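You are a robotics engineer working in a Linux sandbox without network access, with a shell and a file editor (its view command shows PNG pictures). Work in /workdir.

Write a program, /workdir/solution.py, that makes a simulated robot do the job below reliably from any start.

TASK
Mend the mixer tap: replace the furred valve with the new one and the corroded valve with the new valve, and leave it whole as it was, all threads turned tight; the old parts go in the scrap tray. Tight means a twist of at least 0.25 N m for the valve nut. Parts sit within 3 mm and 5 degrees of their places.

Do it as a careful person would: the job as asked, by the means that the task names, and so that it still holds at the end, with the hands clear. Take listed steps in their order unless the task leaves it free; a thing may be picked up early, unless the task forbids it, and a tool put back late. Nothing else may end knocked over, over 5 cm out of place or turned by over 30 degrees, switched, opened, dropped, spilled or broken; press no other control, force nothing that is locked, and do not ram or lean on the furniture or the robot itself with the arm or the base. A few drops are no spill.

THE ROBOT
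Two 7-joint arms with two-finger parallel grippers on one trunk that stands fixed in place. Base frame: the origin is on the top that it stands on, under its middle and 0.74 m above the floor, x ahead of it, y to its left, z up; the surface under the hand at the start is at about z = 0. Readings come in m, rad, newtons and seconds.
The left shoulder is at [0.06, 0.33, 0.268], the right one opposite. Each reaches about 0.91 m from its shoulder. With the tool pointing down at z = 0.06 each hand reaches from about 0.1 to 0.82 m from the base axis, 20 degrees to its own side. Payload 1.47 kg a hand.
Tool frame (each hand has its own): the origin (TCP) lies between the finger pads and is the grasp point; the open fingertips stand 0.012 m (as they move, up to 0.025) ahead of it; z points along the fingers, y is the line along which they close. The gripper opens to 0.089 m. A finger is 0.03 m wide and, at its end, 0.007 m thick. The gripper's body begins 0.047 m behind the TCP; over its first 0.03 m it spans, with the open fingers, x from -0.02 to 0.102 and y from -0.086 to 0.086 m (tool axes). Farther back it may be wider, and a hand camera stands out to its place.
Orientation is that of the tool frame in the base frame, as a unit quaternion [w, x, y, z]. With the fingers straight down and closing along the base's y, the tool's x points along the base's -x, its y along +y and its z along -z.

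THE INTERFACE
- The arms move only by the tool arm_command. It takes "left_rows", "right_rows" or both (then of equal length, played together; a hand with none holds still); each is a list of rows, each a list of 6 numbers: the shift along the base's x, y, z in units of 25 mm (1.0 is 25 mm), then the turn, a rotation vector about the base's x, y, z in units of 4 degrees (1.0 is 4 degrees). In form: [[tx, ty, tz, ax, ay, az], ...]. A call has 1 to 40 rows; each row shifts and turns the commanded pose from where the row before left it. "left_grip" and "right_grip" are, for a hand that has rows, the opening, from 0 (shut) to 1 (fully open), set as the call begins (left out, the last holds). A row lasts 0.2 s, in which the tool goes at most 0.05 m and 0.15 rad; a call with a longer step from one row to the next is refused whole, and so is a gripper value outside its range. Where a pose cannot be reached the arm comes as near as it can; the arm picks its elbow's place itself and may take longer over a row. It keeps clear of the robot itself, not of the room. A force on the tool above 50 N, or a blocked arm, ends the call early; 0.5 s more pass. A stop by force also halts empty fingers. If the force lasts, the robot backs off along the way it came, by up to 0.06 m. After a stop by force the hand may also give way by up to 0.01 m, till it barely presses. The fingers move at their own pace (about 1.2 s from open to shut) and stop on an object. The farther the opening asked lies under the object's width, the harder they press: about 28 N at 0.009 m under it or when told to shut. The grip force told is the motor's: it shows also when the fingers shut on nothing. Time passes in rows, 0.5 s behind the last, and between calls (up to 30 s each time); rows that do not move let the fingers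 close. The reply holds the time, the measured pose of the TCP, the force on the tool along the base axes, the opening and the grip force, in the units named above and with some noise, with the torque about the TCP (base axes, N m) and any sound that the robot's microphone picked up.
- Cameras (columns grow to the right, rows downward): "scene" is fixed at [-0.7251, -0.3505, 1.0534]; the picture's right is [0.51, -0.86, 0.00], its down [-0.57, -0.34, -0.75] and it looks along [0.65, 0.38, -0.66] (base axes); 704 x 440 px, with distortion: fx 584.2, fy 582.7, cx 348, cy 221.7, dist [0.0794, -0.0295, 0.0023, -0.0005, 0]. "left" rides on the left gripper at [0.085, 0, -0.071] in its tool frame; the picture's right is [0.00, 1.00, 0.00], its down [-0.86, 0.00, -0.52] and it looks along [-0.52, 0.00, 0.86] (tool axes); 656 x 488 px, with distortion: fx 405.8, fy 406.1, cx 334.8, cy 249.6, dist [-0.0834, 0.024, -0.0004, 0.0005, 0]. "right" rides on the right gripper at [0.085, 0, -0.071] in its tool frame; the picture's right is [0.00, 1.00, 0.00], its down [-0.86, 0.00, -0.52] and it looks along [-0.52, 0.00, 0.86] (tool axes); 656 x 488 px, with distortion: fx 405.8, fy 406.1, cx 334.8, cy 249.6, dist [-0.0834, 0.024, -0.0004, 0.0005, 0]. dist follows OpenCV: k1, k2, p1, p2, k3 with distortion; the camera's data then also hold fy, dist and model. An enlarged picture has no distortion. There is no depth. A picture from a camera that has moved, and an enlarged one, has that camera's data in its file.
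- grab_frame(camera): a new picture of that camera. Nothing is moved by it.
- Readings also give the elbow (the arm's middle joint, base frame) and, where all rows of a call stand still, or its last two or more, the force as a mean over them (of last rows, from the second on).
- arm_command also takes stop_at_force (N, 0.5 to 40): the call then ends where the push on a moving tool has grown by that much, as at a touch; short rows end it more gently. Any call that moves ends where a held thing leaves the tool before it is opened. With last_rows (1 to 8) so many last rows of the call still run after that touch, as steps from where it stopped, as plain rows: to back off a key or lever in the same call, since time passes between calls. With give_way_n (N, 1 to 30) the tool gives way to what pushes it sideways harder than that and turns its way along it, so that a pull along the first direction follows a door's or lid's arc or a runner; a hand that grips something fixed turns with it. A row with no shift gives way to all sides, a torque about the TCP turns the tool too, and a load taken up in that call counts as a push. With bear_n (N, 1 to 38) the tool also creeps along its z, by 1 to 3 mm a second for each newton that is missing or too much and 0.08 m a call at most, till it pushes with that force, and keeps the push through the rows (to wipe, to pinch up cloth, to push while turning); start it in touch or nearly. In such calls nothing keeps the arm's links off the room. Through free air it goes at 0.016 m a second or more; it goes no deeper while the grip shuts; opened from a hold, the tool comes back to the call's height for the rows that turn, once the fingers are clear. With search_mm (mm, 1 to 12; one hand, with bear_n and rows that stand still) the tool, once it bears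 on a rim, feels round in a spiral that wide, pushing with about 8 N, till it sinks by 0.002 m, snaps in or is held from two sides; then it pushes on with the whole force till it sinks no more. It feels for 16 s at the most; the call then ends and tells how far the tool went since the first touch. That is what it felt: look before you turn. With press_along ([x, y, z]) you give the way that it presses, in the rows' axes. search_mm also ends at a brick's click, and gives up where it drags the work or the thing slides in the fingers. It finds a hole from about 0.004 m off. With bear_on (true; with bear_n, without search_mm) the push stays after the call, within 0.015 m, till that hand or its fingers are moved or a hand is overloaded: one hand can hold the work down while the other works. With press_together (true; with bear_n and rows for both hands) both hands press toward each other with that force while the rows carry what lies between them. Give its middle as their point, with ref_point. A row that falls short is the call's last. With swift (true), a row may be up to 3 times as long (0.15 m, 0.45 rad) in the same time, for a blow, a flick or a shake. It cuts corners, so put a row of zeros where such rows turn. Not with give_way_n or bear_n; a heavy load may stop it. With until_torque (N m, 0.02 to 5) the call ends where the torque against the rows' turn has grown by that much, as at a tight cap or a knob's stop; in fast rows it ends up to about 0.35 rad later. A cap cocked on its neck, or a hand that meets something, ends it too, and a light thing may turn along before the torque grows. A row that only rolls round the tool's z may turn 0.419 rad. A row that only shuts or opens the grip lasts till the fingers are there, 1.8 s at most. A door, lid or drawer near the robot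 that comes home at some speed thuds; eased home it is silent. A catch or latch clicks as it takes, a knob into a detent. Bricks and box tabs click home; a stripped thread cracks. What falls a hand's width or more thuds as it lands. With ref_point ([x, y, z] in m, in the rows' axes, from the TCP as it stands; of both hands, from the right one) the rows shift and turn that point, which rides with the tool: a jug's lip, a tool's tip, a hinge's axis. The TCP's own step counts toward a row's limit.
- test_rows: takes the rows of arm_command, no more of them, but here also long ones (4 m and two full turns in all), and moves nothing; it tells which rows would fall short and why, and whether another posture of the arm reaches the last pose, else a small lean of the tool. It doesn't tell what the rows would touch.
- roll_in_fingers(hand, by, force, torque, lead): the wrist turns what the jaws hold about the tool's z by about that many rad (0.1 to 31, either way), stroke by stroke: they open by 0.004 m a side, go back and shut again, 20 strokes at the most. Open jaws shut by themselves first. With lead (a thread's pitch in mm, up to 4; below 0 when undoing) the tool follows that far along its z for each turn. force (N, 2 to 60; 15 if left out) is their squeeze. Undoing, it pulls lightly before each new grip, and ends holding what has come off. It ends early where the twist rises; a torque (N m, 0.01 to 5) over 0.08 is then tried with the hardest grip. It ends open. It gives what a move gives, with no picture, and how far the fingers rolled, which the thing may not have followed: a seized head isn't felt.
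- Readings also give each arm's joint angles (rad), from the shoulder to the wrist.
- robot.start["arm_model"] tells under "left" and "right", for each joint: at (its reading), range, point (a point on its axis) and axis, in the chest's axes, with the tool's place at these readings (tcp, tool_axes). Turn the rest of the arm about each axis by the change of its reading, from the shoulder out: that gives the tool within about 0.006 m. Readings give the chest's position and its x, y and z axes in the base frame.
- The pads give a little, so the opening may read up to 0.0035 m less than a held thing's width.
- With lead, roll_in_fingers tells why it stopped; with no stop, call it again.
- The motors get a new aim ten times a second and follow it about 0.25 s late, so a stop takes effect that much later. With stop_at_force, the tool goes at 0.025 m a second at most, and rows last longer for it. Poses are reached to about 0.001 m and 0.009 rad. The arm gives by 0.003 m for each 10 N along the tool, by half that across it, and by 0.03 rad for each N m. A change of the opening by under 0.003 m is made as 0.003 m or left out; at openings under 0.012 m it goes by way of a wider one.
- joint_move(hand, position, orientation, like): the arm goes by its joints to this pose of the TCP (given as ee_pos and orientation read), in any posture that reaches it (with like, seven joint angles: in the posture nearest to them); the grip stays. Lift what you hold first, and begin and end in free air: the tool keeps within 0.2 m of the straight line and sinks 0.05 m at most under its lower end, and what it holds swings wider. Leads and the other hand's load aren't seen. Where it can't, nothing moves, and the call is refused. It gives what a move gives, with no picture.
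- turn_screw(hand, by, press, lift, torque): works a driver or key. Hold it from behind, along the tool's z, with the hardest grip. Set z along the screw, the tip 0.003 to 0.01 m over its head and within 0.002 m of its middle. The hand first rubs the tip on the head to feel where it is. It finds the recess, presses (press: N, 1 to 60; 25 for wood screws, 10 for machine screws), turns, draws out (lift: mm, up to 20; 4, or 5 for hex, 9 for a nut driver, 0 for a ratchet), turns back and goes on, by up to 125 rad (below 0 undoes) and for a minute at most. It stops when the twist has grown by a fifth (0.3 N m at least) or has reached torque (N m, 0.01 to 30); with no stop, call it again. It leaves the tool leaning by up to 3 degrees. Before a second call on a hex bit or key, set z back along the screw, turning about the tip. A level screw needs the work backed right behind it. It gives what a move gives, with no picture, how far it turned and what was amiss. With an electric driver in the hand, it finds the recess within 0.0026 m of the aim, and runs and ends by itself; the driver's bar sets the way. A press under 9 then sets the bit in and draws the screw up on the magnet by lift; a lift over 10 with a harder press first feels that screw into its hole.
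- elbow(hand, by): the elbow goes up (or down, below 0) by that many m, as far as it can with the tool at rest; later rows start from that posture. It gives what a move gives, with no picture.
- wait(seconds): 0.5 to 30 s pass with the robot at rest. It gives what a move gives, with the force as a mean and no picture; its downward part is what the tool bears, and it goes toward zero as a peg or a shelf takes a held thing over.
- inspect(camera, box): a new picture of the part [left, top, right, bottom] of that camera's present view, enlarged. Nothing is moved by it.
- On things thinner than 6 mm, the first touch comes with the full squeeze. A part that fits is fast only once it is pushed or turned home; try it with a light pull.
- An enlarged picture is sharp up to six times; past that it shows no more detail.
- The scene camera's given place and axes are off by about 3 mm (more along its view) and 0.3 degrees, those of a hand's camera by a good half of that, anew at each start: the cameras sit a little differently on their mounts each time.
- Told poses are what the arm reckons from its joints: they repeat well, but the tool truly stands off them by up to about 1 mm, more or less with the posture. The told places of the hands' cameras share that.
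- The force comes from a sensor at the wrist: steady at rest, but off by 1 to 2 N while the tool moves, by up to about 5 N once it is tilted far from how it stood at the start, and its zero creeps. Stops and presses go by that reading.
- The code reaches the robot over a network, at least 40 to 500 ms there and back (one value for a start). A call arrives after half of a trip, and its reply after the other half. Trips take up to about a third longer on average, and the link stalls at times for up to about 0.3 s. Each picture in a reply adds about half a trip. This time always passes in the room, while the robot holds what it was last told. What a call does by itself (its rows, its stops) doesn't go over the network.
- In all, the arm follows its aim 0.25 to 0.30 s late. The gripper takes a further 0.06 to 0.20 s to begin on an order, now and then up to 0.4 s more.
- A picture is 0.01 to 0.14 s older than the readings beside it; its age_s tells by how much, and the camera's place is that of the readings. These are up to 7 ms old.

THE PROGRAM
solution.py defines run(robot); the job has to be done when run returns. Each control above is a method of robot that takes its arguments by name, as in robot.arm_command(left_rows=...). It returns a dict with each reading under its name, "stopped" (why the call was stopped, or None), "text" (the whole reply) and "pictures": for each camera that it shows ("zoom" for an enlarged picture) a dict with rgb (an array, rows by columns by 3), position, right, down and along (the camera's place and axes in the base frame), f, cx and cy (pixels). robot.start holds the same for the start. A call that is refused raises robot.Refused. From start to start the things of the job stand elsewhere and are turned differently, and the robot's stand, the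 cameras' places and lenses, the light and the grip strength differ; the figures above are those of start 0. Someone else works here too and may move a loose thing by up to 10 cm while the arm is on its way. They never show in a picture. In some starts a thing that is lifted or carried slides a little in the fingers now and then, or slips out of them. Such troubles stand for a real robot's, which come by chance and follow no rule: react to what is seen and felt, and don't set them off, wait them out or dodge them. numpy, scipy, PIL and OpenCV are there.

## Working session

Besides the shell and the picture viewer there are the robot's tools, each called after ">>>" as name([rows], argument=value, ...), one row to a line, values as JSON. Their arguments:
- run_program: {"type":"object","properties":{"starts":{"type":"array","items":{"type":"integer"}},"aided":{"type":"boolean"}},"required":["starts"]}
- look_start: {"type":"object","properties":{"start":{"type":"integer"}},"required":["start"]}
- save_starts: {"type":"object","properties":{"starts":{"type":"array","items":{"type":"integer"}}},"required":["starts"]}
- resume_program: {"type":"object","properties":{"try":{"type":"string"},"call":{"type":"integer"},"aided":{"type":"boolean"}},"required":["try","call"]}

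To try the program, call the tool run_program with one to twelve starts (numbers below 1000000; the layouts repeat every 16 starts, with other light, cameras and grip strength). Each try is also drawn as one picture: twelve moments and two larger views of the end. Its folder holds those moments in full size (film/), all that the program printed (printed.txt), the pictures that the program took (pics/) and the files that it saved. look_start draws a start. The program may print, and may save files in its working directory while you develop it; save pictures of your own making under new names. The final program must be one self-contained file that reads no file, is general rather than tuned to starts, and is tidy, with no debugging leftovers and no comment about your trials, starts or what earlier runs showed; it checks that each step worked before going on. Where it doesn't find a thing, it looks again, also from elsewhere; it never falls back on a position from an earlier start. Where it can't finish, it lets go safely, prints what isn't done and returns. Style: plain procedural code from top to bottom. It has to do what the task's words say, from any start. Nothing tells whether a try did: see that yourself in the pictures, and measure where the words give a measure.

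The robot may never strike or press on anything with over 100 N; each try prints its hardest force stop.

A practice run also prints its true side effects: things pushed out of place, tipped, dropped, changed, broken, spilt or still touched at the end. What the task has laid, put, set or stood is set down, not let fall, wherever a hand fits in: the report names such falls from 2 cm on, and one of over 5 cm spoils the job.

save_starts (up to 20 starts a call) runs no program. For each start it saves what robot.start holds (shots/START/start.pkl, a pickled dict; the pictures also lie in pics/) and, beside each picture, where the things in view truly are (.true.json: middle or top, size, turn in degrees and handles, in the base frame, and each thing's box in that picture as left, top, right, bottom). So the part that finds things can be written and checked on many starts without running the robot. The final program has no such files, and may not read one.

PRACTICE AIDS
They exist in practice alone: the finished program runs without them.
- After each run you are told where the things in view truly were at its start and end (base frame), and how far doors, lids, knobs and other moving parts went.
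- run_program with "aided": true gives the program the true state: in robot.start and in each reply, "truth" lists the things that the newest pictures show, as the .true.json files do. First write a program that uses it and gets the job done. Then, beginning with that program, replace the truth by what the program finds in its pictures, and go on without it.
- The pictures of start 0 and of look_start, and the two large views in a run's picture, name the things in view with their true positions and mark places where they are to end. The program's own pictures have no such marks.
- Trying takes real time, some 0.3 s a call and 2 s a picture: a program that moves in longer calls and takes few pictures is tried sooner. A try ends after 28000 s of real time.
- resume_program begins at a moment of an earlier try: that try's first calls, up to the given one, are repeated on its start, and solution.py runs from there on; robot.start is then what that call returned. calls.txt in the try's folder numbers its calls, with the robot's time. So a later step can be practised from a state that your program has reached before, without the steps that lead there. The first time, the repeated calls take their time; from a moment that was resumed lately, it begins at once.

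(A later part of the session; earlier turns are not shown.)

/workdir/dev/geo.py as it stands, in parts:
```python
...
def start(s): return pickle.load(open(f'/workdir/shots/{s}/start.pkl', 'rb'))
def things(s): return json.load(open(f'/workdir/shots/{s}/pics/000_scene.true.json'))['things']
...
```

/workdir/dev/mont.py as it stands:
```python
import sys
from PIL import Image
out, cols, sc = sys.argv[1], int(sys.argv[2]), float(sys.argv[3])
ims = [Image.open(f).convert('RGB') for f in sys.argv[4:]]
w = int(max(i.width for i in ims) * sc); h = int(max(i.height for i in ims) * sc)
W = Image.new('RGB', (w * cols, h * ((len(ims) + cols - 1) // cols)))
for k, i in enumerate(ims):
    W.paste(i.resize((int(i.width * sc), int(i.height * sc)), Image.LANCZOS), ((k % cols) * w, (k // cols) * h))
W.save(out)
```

View /workdir/dev/scenes0.png

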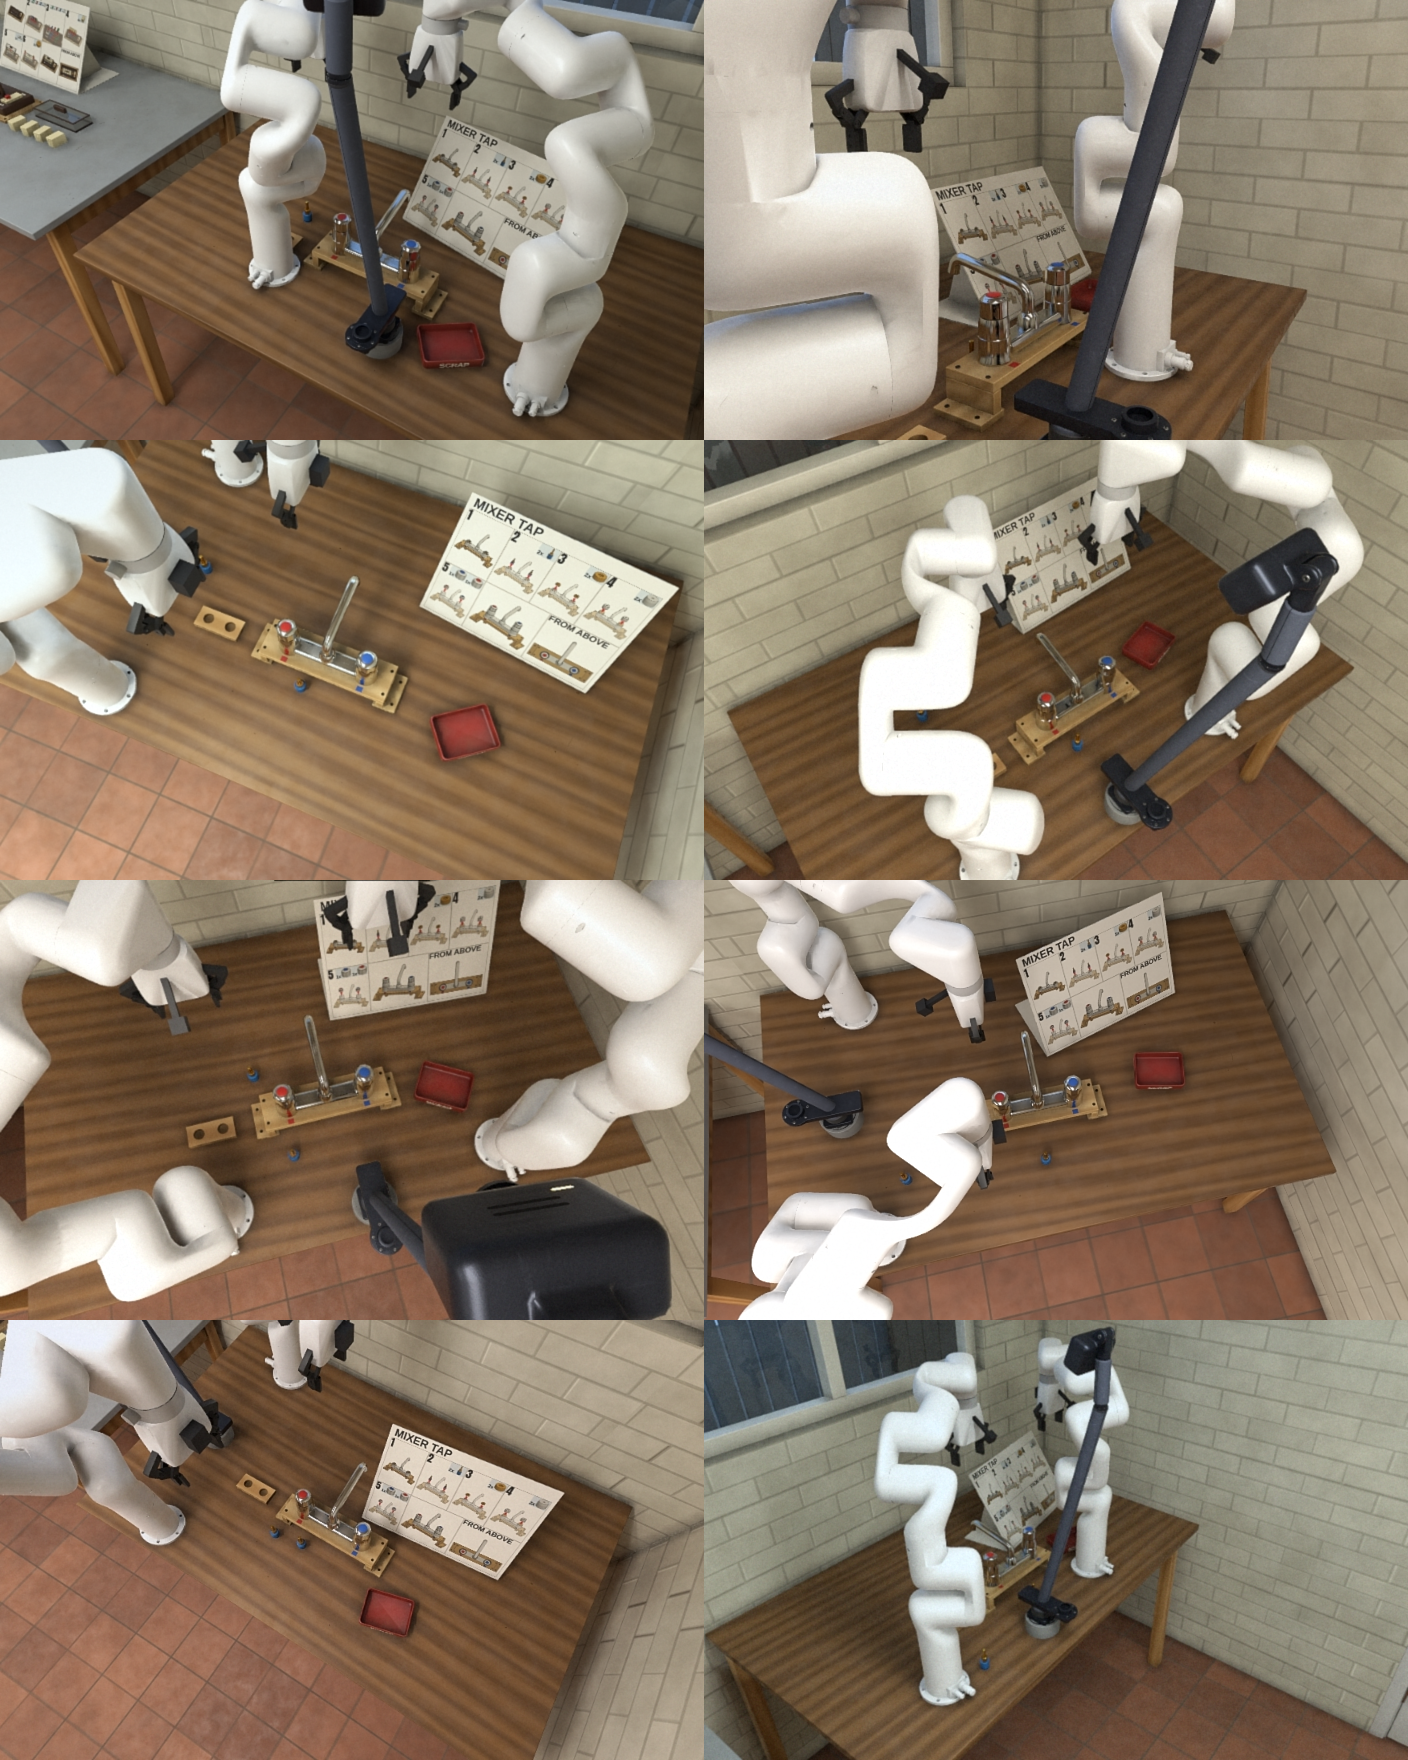

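View /workdir/start0/pics/000_scene.png

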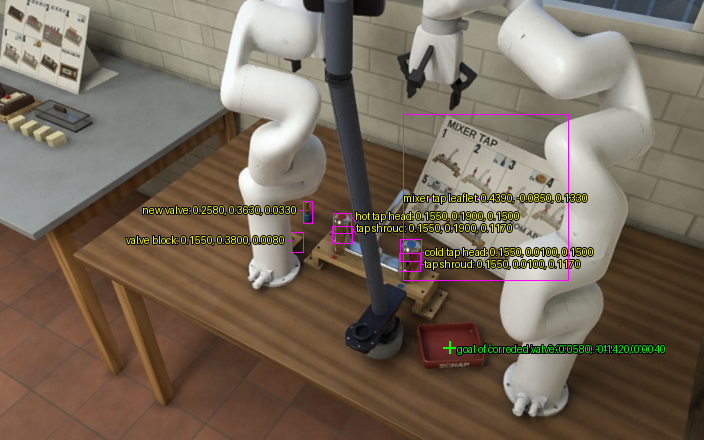

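```bash
cd /workdir; python3 - <<'E'
import sys; sys.path.insert(0,'dev')
from geo import *
for s in range(16):
    st=start(s)
    print(s, st['left_ee_pos'], st['right_ee_pos'], np.round(st['pictures']['scene']['position'],2), [ (t['name']) for t in things(s)])
print(json.dumps(things(12),indent=0)[:3000])
print(start(12)['arm_model'])
E
```

```text
0 [0.3768, 0.4087, 0.3822] [0.3148, 0.0612, 0.4402] [-0.73 -0.35  1.05] ['new valve', 'tap shroud', 'tap shroud', 'hot tap head', 'cold tap head', 'tap scrap', 'mixer tap leaflet', 'valve block']
1 [0.3194, -0.0249, 0.3842] [0.1863, -0.7101, 0.4457] [-0.3   0.54  0.47] ['new valve', 'tap shroud', 'new valve', 'tap shroud', 'hot tap head', 'cold tap head', 'tap scrap', 'valve block']
2 [0.3844, 0.0743, 0.3546] [0.3276, -0.2144, 0.4481] [ 0.69 -0.43  1.16] ['new valve', 'tap shroud', 'new valve', 'tap shroud', 'hot tap head', 'cold tap head', 'tap scrap', 'valve block']
3 [0.375, 0.1164, 0.3779] [0.3415, -0.1916, 0.4281] [-0.35  0.46  1.27] ['new valve', 'tap shroud', 'new valve', 'tap shroud', 'hot tap head', 'cold tap head', 'tap scrap', 'valve block', 'scrap tray']
4 [0.3865, 0.2544, 0.3517] [0.3826, -0.0845, 0.4416] [-0.1   0.09  1.07] ['new valve', 'tap shroud', 'new valve', 'tap shroud', 'hot tap head', 'cold tap head', 'tap scrap', 'valve block', 'mixer tap leaflet']
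5 [0.3906, 0.0282, 0.3304] [0.3546, -0.2969, 0.3814] [ 0.42 -0.66  1.45] ['new valve', 'tap shroud', 'new valve', 'tap shroud', 'hot tap head', 'cold tap head', 'tap scrap', 'valve block']
6 [0.3809, 0.0906, 0.4021] [0.3128, -0.2358, 0.4324] [ 0.75 -0.42  1.03] ['new valve', 'tap shroud', 'new valve', 'tap shroud', 'hot tap head', 'cold tap head', 'tap scrap']
7 [0.3145, -0.0593, 0.436] [0.376, -0.5184, 0.368] [-0.8   1.    1.17] ['new valve', 'tap shroud', 'tap shroud', 'hot tap head', 'cold tap head', 'tap scrap', 'mixer tap leaflet', 'scrap tray']
8 [0.3888, 0.0482, 0.3297] [0.3307, -0.2098, 0.3938] [0.19 0.59 0.72] ['new valve', 'tap shroud', 'new valve', 'tap shroud', 'hot tap head', 'cold tap head', 'tap scrap', 'valve block', 'mixer tap leaflet', 'scrap tray']
9 [0.3682, 0.2813, 0.3695] [0.4553, -0.0816, 0.3752] [-0.01  0.09  1.09] ['new valve', 'tap shroud', 'new valve', 'tap shroud', 'hot tap head', 'cold tap head', 'tap scrap', 'mixer tap leaflet', 'valve block']
10 [0.2996, 0.442, 0.3919] [0.3195, 0.0222, 0.442] [-1.52  1.27  1.13] ['new valve', 'tap shroud', 'new valve', 'tap shroud', 'hot tap head', 'cold tap head', 'tap scrap', 'valve block', 'mixer tap leaflet']
11 [0.4623, 0.0172, 0.3649] [0.3625, -0.2875, 0.3538] [-0.09  0.01  1.09] ['new valve', 'tap shroud', 'new valve', 'tap shroud', 'hot tap head', 'cold tap head', 'tap scrap', 'mixer tap leaflet', 'scrap tray', 'valve block']
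12 [0.3694, 0.13, 0.3998] [0.3488, -0.1782, 0.4246] [-0.1  -0.07  1.11] ['new valve', 'tap shroud', 'new valve', 'tap shroud', 'hot tap head', 'cold tap head', 'tap scrap', 'mixer tap leaflet', 'valve block']
13 [0.3576, 0.1573, 0.4253] [0.3562, -0.1621, 0.3658] [ 0.02 -0.36  1.11] ['new valve', 'tap shroud', 'new valve', 'tap shroud', 'hot tap head', 'cold tap head', 'mixer tap leaflet', 'scrap tray', 'valve block']
14 [0.2073, 0.7023, 0.3791] [0.391, -0.0166, 0.4092] [-0.1   0.01  0.79] ['new valve', 'tap shroud', 'new valve', 'tap shroud', 'hot tap head', 'cold tap head', 'tap scrap', 'mixer tap leaflet', 'scrap tray']
15 [0.3592, 0.1554, 0.3955] [0.3664, -0.1374, 0.3763] [0.02 0.19 1.15] ['new valve', 'tap shroud', 'new valve', 'tap shroud', 'hot tap head', 'cold tap head', 'tap scrap', 'mixer tap leaflet', 'valve block', 'scrap tray']
[
{
"name": "new valve",
"centre": [
0.117,
0.006,
0.033
],
"size": [
0.024,
0.024,
0.066
],
"yaw": -113.0,
"tilt": 0,
"foot_top_z": [
0.0,
0.066
],
"box": [
292,
308,
306,
324
]
},
{
"name": "tap shroud",
"centre": [
0.255,
0.09,
0.117
],
"size": [
0.047,
0.047,
0.03
],
"yaw": -90.0,
"tilt": 0,
"foot_top_z": [
0.102,
0.133
],
"box": [
231,
222,
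260,
247
]
},
{
"name": "new valve",
"centre": [
0.13,
0.19,
0.033
],
"size": [
0.024,
0.024,
0.066
],
"yaw": -138.0,
"tilt": 0,
"foot_top_z": [
0.0,
0.066
],
"box": [
191,
308,
208,
323
]
},
{
"name": "tap shroud",
"centre": [
0.255,
-0.09,
0.117
],
"size": [
0.047,
0.047,
0.03
],
"yaw": -90.0,
"tilt": 0,
"foot_top_z": [
0.102,
0.133
],
"box": [
333,
219,
359,
241
]
},
{
"name": "hot tap head",
"centre": [
0.255,
0.09,
0.15
],
"size": [
0.042,
0.042,
0.033
],
"yaw": -90.0,
"tilt": 0,
"foot_top_z": [
0.134,
0.166
],
"box": [
230,
213,
256,
239
]
},
{
"name": "cold tap head",
"centre": [
0.255,
-0.09,
0.15
],
"size": [
0.042,
0.042,
0.033
],
"yaw": -90.0,
"tilt": 0,
"foot_top_z": [
0.134,
0.166
],
"box": [
334,
207,
358,
234
]
},
{
"name": "tap scrap",
"top": [
0.223,
-0.298,
0.004
],
"size": [
0.124,
0.094
],
"yaw": -99.0
},
{
"name": "mixer tap leaflet",
"centre": [
0.549,
-0.311,
0.133
],
"size": [
0.42,
0.193,
0.265
],
"yaw": -93.0,
"tilt": 0,
"foot_top_z": [
0.0,
0.265
],
"box": [
341,
2,
579,
151
]
},
{
"name": "valve block",
"centre": [
0.255,
0.28,
0.008
],
"size": [
0.11,
0.05,
0.016
],
"yaw": -90.0,
"tilt": 0,
"foot_top_z": [
0.0,
0.016
],
"box": [
124,
240,
186,
270
]
}
]
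{'left': {'at': [1.10113, -0.37891, -0.40195, 1.8874, -0.14486, 1.60535, -2.42164], 'range': [[-3.05433, 3.05433], [-2.02458, 2.05949], [-3.05433, 3.05433], [-0.05236, 3.15905], [-3.05433, 3.05433], [-1.65806, 3.10669], [-3.05433, 3.05433]], 'point': [[0.06, 0.33, 0.0], [0.06, 0.33, 0.0], [0.011, 0.4266, 0.2723], [0.0496, 0.3959, 0.2901], [0.3123, 0.1803, 0.3785], [0.3123, 0.1803, 0.3785], [0.3694, 0.1302, 0.2815]], 'axis': [[0.0, 0.0, -1.0], [0.8918, 0.4525, 0.0], [0.1674, -0.3298, -0.9291], [0.6562, 0.7405, -0.1447], [-0.7513, 0.6591, -0.0343], [0.6595, 0.7517, -0.0004], [0.0004, 0.0001, 1.0]], 'slides': [False, False, False, False, False, False, False], 'tcp': [0.3694, 0.1302, 0.1317], 'tool_axes': [[-1.0, 0.0002, 0.0004], [0.0002, 1.0, -0.0001], [-0.0004, -0.0001, -1.0]]}, 'right': {'at': [1.2151, -0.54, -0.47647, 1.89805, -0.24103, 1.72735, -2.38063], 'range': [[-3.05433, 3.05433], [-2.02458, 2.05949], [-3.05433, 3.05433], [-0.05236, 3.15905], [-3.05433, 3.05433], [-1.65806, 3.10669], [-3.05433, 3.05433]], 'point': [[0.06, -0.33, 0.0], [0.06, -0.33, 0.0], [0.0075, -0.4712, 0.2513], [0.044, -0.4421, 0.2753], [0.2935, -0.2307, 0.4034], [0.2935, -0.2307, 0.4034], [0.3486, -0.1783, 0.3065]], 'axis': [[0.0, 0.0, 1.0], [-0.9374, 0.3482, 0.0], [-0.1791, -0.482, 0.8577], [-0.696, 0.6782, 0.2359], [0.716, 0.6802, 0.1569], [-0.6887, 0.725, 0.0001], [0.0006, 0.0007, -1.0]], 'slides': [False, False, False, False, False, False, False], 'tcp': [0.3487, -0.1782, 0.1567], 'tool_axes': [[-1.0, 0.0012, -0.0006], [0.0012, 1.0, 0.0007], [0.0006, 0.0007, -1.0]]}}
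```

```bash
cd /workdir; python3 dev/mont.py dev/m.png 2 1.0 runs/003_start12/leafA.png runs/003_start12/leafB.png runs/003_start12/leafC.png runs/003_start12/leaf0.png; python3 dev/mont.py dev/m2.png 4 0.6 runs/003_start12/head.png runs/003_start12/head2.png runs/004_start12/headdown.png runs/004_start12/shroud.png runs/004_start12/nut.png runs/005_start12/shrouddown.png runs/007_start12/valve.png runs/008_start12/nutdown.png runs/009_start12/bore.png runs/009_start12/oldgrip.png runs/010_start12/newv.png runs/010_start12/intray.png runs/011_start12/inhand.png runs/012_start12/nutinhand.png runs/012_start12/valvein.png runs/012_start12/nuton.png runs/013_start12/shinhand.png runs/013_start12/shon.png runs/014_start12/hinhand.png runs/014_start12/hon.png
```

```text
(no output)
```

View /workdir/dev/m.png

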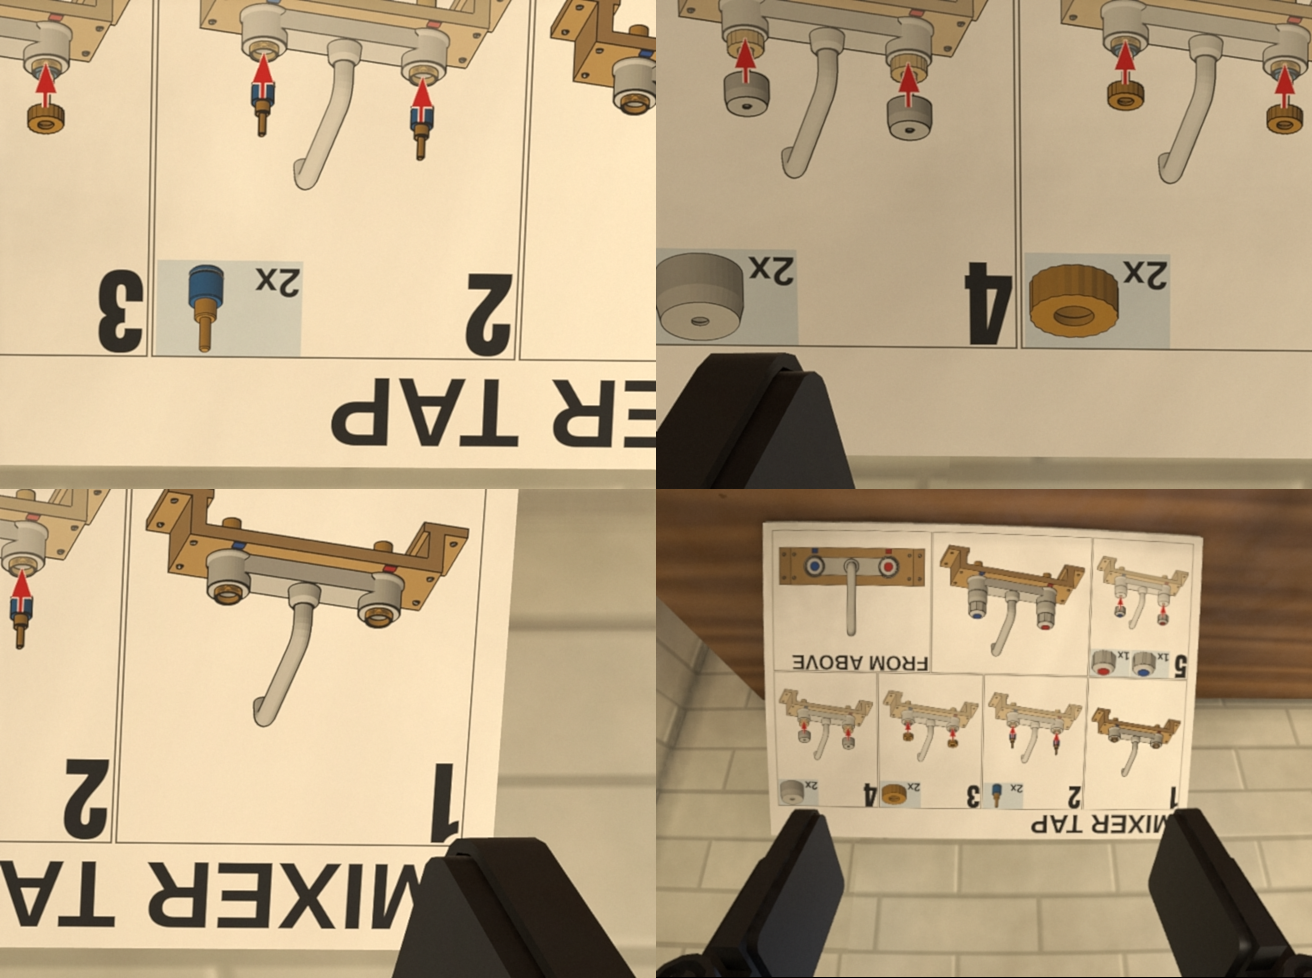

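View /workdir/dev/m2.png

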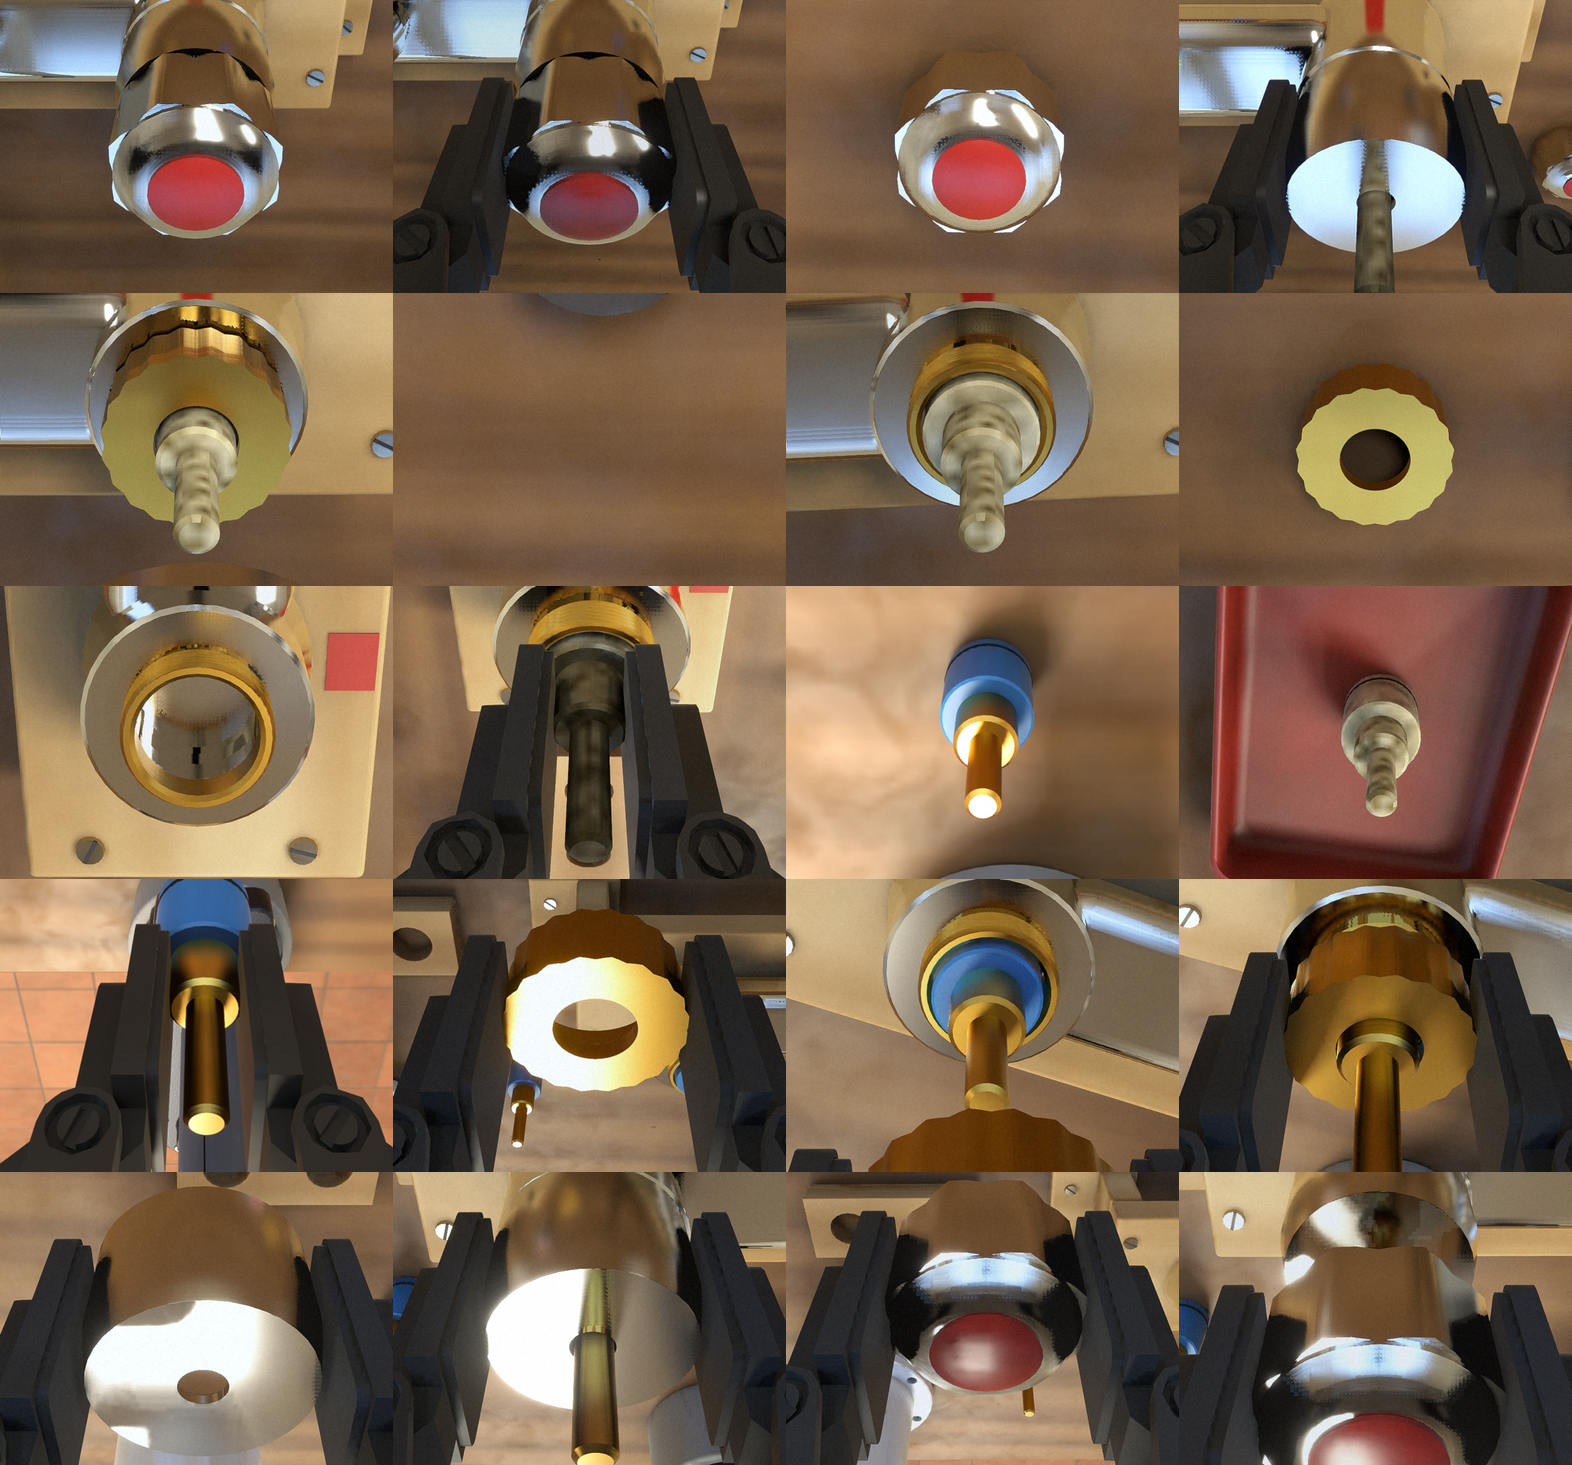

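```bash
cd /workdir; ls runs/012_start12/pics | head -12; head -c 700 runs/012_start12/pics/$(ls runs/012_start12/pics | grep -v true | grep json | tail -1); echo; head -20 runs/012_start12/calls.txt | cut -c1-200; tail -30 runs/014_start12/printed.txt | cut -c1-260; du -sh runs; df -h /workdir | tail -1
```

```text
255_zoom.json
255_zoom.png
261_right.json
261_right.png
262_zoom.json
262_zoom.png
267_left.json
267_left.png
269_left.json
269_left.png
271_left.json
271_left.png
{"position": [0.2398, 0.0051, 0.2061], "right": [-0.9842, 0.1772, -0.0012], "down": [0.1511, 0.8424, 0.5171], "along": [0.0927, 0.5088, -0.8559], "f": 943.5, "cx": 327.7, "cy": 3.8, "age_s": 0.052}
1 0.1 s inspect
2 0.5 s inspect
3 2.1 s arm_command
4 2.2 s grab_frame
5 2.6 s inspect
6 4.7 s arm_command
7 4.8 s grab_frame
8 5.1 s inspect
9 6.2 s wait
10 7.7 s arm_command
11 7.8 s grab_frame
12 8.2 s grab_frame
13 8.3 s inspect
14 8.7 s grab_frame
15 8.8 s inspect
16 9.2 s grab_frame
17 9.3 s inspect
18 11.4 s arm_command
19 12.5 s arm_command
20 12.6 s grab_frame
grip left t 499.6 p [0.2541, 0.0897, 0.1293] F [0.1, 0.1, -0.1] T [-0.01, 0.03, -0.01] op 0.0642 gf 0.1 
goc left t 504.1 p [0.38, 0.2196, 0.0274] F [-0.2, 0.4, 0.2] T [-0.06, -0.02, -0.01] op 0.0616 gf 0.1 
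      err mm [0.  0.6 0.4] deg [-0.    0.11 -0.34]
grip left t 506.1 p [0.3799, 0.2196, 0.0269] F [-0.3, 0.1, 0.2] T [-0.01, -0.02, 0.0] op 0.0426 gf 27.8 
   TRUTH {'name': 'hot tap head', 'centre': [0.38, 0.22, 0.19], 'size': [0.042, 0.042, 0.033], 'yaw': -90.0, 'tilt': 0, 'foot_top_z': [0.173, 0.206]}
goc left t 513.0 p [0.2558, 0.0906, 0.1789] F [-1.0, -0.1, 0.0] T [0.03, -0.01, -0.01] op 0.0426 gf 27.7 stopped in row 5 (left hand): the force on the tool changed by as much as was asked; the commanded pose now lies on the row's line, as far along as the too
      err mm [ 0.8  0.6 28.9] deg [ 0.11 -0.11 -0.34]
   TRUTH {'name': 'hot tap head', 'centre': [0.256, 0.091, 0.168], 'size': [0.042, 0.042, 0.033], 'yaw': -90.0, 'tilt': 0, 'foot_top_z': [0.152, 0.185]}
 left t 514.4 p [0.2558, 0.0905, 0.1788] F [-1.5, 0.6, 2.4] T [0.0, 0.03, -0.01] op 0.0426 gf 27.8 
 left t 515.2 p [0.2555, 0.0903, 0.1785] F [-2.2, 1.0, 4.7] T [0.01, 0.1, -0.01] op 0.0426 gf 27.2 
 left t 516.1 p [0.2554, 0.0905, 0.1746] F [-2.5, -0.4, -0.2] T [-0.04, 0.01, 0.0] op 0.0426 gf 27.5 
 left t 516.9 p [0.2555, 0.0907, 0.1734] F [-3.5, -0.2, 1.0] T [0.02, 0.09, 0.0] op 0.0426 gf 27.3 
 left t 517.8 p [0.2554, 0.0905, 0.1719] F [-3.1, -0.2, 0.9] T [-0.01, 0.1, 0.0] op 0.0426 gf 28.0 
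 left t 518.6 p [0.2556, 0.0907, 0.1701] F [-2.9, 0.0, 0.9] T [-0.05, 0.07, 0.0] op 0.0426 gf 27.1 
 left t 519.5 p [0.2556, 0.0905, 0.1687] F [-2.8, -0.2, 0.9] T [-0.03, 0.08, 0.0] op 0.0426 gf 28.0 
 left t 520.3 p [0.2557, 0.0907, 0.1673] F [-3.7, 0.2, 1.0] T [-0.01, 0.08, 0.0] op 0.0426 gf 27.6 
 left t 521.1 p [0.2554, 0.0906, 0.1655] F [-3.3, -0.1, 0.9] T [0.02, 0.07, 0.0] op 0.0426 gf 27.8 
 left t 522.0 p [0.2557, 0.0905, 0.1643] F [-3.2, 0.3, 0.9] T [-0.03, 0.1, 0.0] op 0.0426 gf 27.4 
 left t 522.9 p [0.2555, 0.0901, 0.1627] F [-3.5, -0.9, -0.1] T [-0.05, 0.03, 0.0] op 0.0426 gf 27.7 
 left t 523.7 p [0.2553, 0.0904, 0.1614] F [-3.4, -2.2, 0.4] T [-0.07, 0.07, 0.0] op 0.0426 gf 27.6 
   TRUTH {'name': 'hot tap head', 'centre': [0.255, 0.09, 0.151], 'size': [0.042, 0.042, 0.033], 'yaw': -90.0, 'tilt': 0, 'foot_top_z': [0.135, 0.167]}
goc left t 525.0 p [0.2551, 0.0904, 0.1619] F [-0.7, -0.4, -0.4] T [-0.04, 0.01, 0.0] op 0.0426 gf 27.3 
      err mm [-0.2  0.   0. ] deg [ 0.11 -0.11 -0.34]
grip left t 527.5 p [0.2551, 0.0902, 0.162] F [-0.2, 0.2, 0.1] T [-0.02, -0.01, 0.0] op 0.065 gf 0.1 
   TRUTH {'name': 'hot tap head', 'centre': [0.255, 0.09, 0.151], 'size': [0.042, 0.042, 0.033], 'yaw': -90.0, 'tilt': 0, 'foot_top_z': [0.135, 0.167]}
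148M	runs
/dev/vda        252G  1.6G   80G   2% /
```

```bash
cd /workdir; cat dev/e12.py | head -60; grep -n "allow" -r runs/01[0-4]*/printed.txt | head -3 | cut -c1-200
```

```text
def turn(h, deg, n=None, dz=0, **kw):
    n = n or int(np.ceil(abs(deg) / 15))
    r = note(S['robot'].arm_command(**{h + '_rows': [[0, 0, dz / n / 0.025, 0, 0, deg / n / 4]] * n}, **kw))
    R = pose(h)[1].as_matrix(); show(h, 'turn yaw %.1f' % np.degrees(np.arctan2(-R[1, 0], -R[0, 0])))
    return r
def run(robot):
    S['robot'] = robot; note(robot.start); note(robot.wait(seconds=0.5))
    h = 'left'
    for i in range(12):
        note(robot.arm_command(left_rows=[[0] * 6], left_grip=0.05 / 0.089))
        S['cmd' + h] = pose(h)
        goc(h, [0.255, 0.09, 0.1345 - 0.0005 * i], down(220), quiet=True)
        note(robot.arm_command(left_rows=[[0] * 6], left_grip=0))
        r = turn(h, -120, until_torque=0.15, dz=-0.0005)
        if r['stopped']: break
    pic(h, 'a'); truth('nut'); J(h)
    for i in range(8):
        r = turn(h, -2)
        if abs(r['left_wrist_torque'][2]) > 0.5: break
    pic(h, 'a'); truth('nut')
    grip(h, 0.06); S['cmd' + h] = pose(h)
    goc(h, [0.255, 0.09, 0.22], quiet=True)
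    goc(h, [0.32, 0.323, 0.22], down(180), quiet=True)
    goc(h, [0.32, 0.323, 0.027], grip=0.7)
    grip(h, 0.0)
    goc(h, [0.32, 0.323, 0.2], quiet=True)
    zoom(h, 'shinhand', [0.32, 0.323, 0.19], 0.04); truth('shroud')
    goc(h, [0.255, 0.09, 0.2])
    goc(h, [0.255, 0.09, 0.18])
    goc(h, [0.255, 0.09, 0.125], stop_at_force=4, step=0.004)
    zoom(h, 'shon', [0.255, 0.09, 0.13], 0.04); truth('shroud')
```

```bash
cd /workdir; python3 dev/mont.py dev/m.png 2 1.2 shots/8/pics/000_scene.png shots/14/pics/000_scene.png shots/9/pics/000_scene.png shots/11/pics/000_scene.png shots/13/pics/000_scene.png shots/10/pics/000_scene.png
```

```text
(no output)
```

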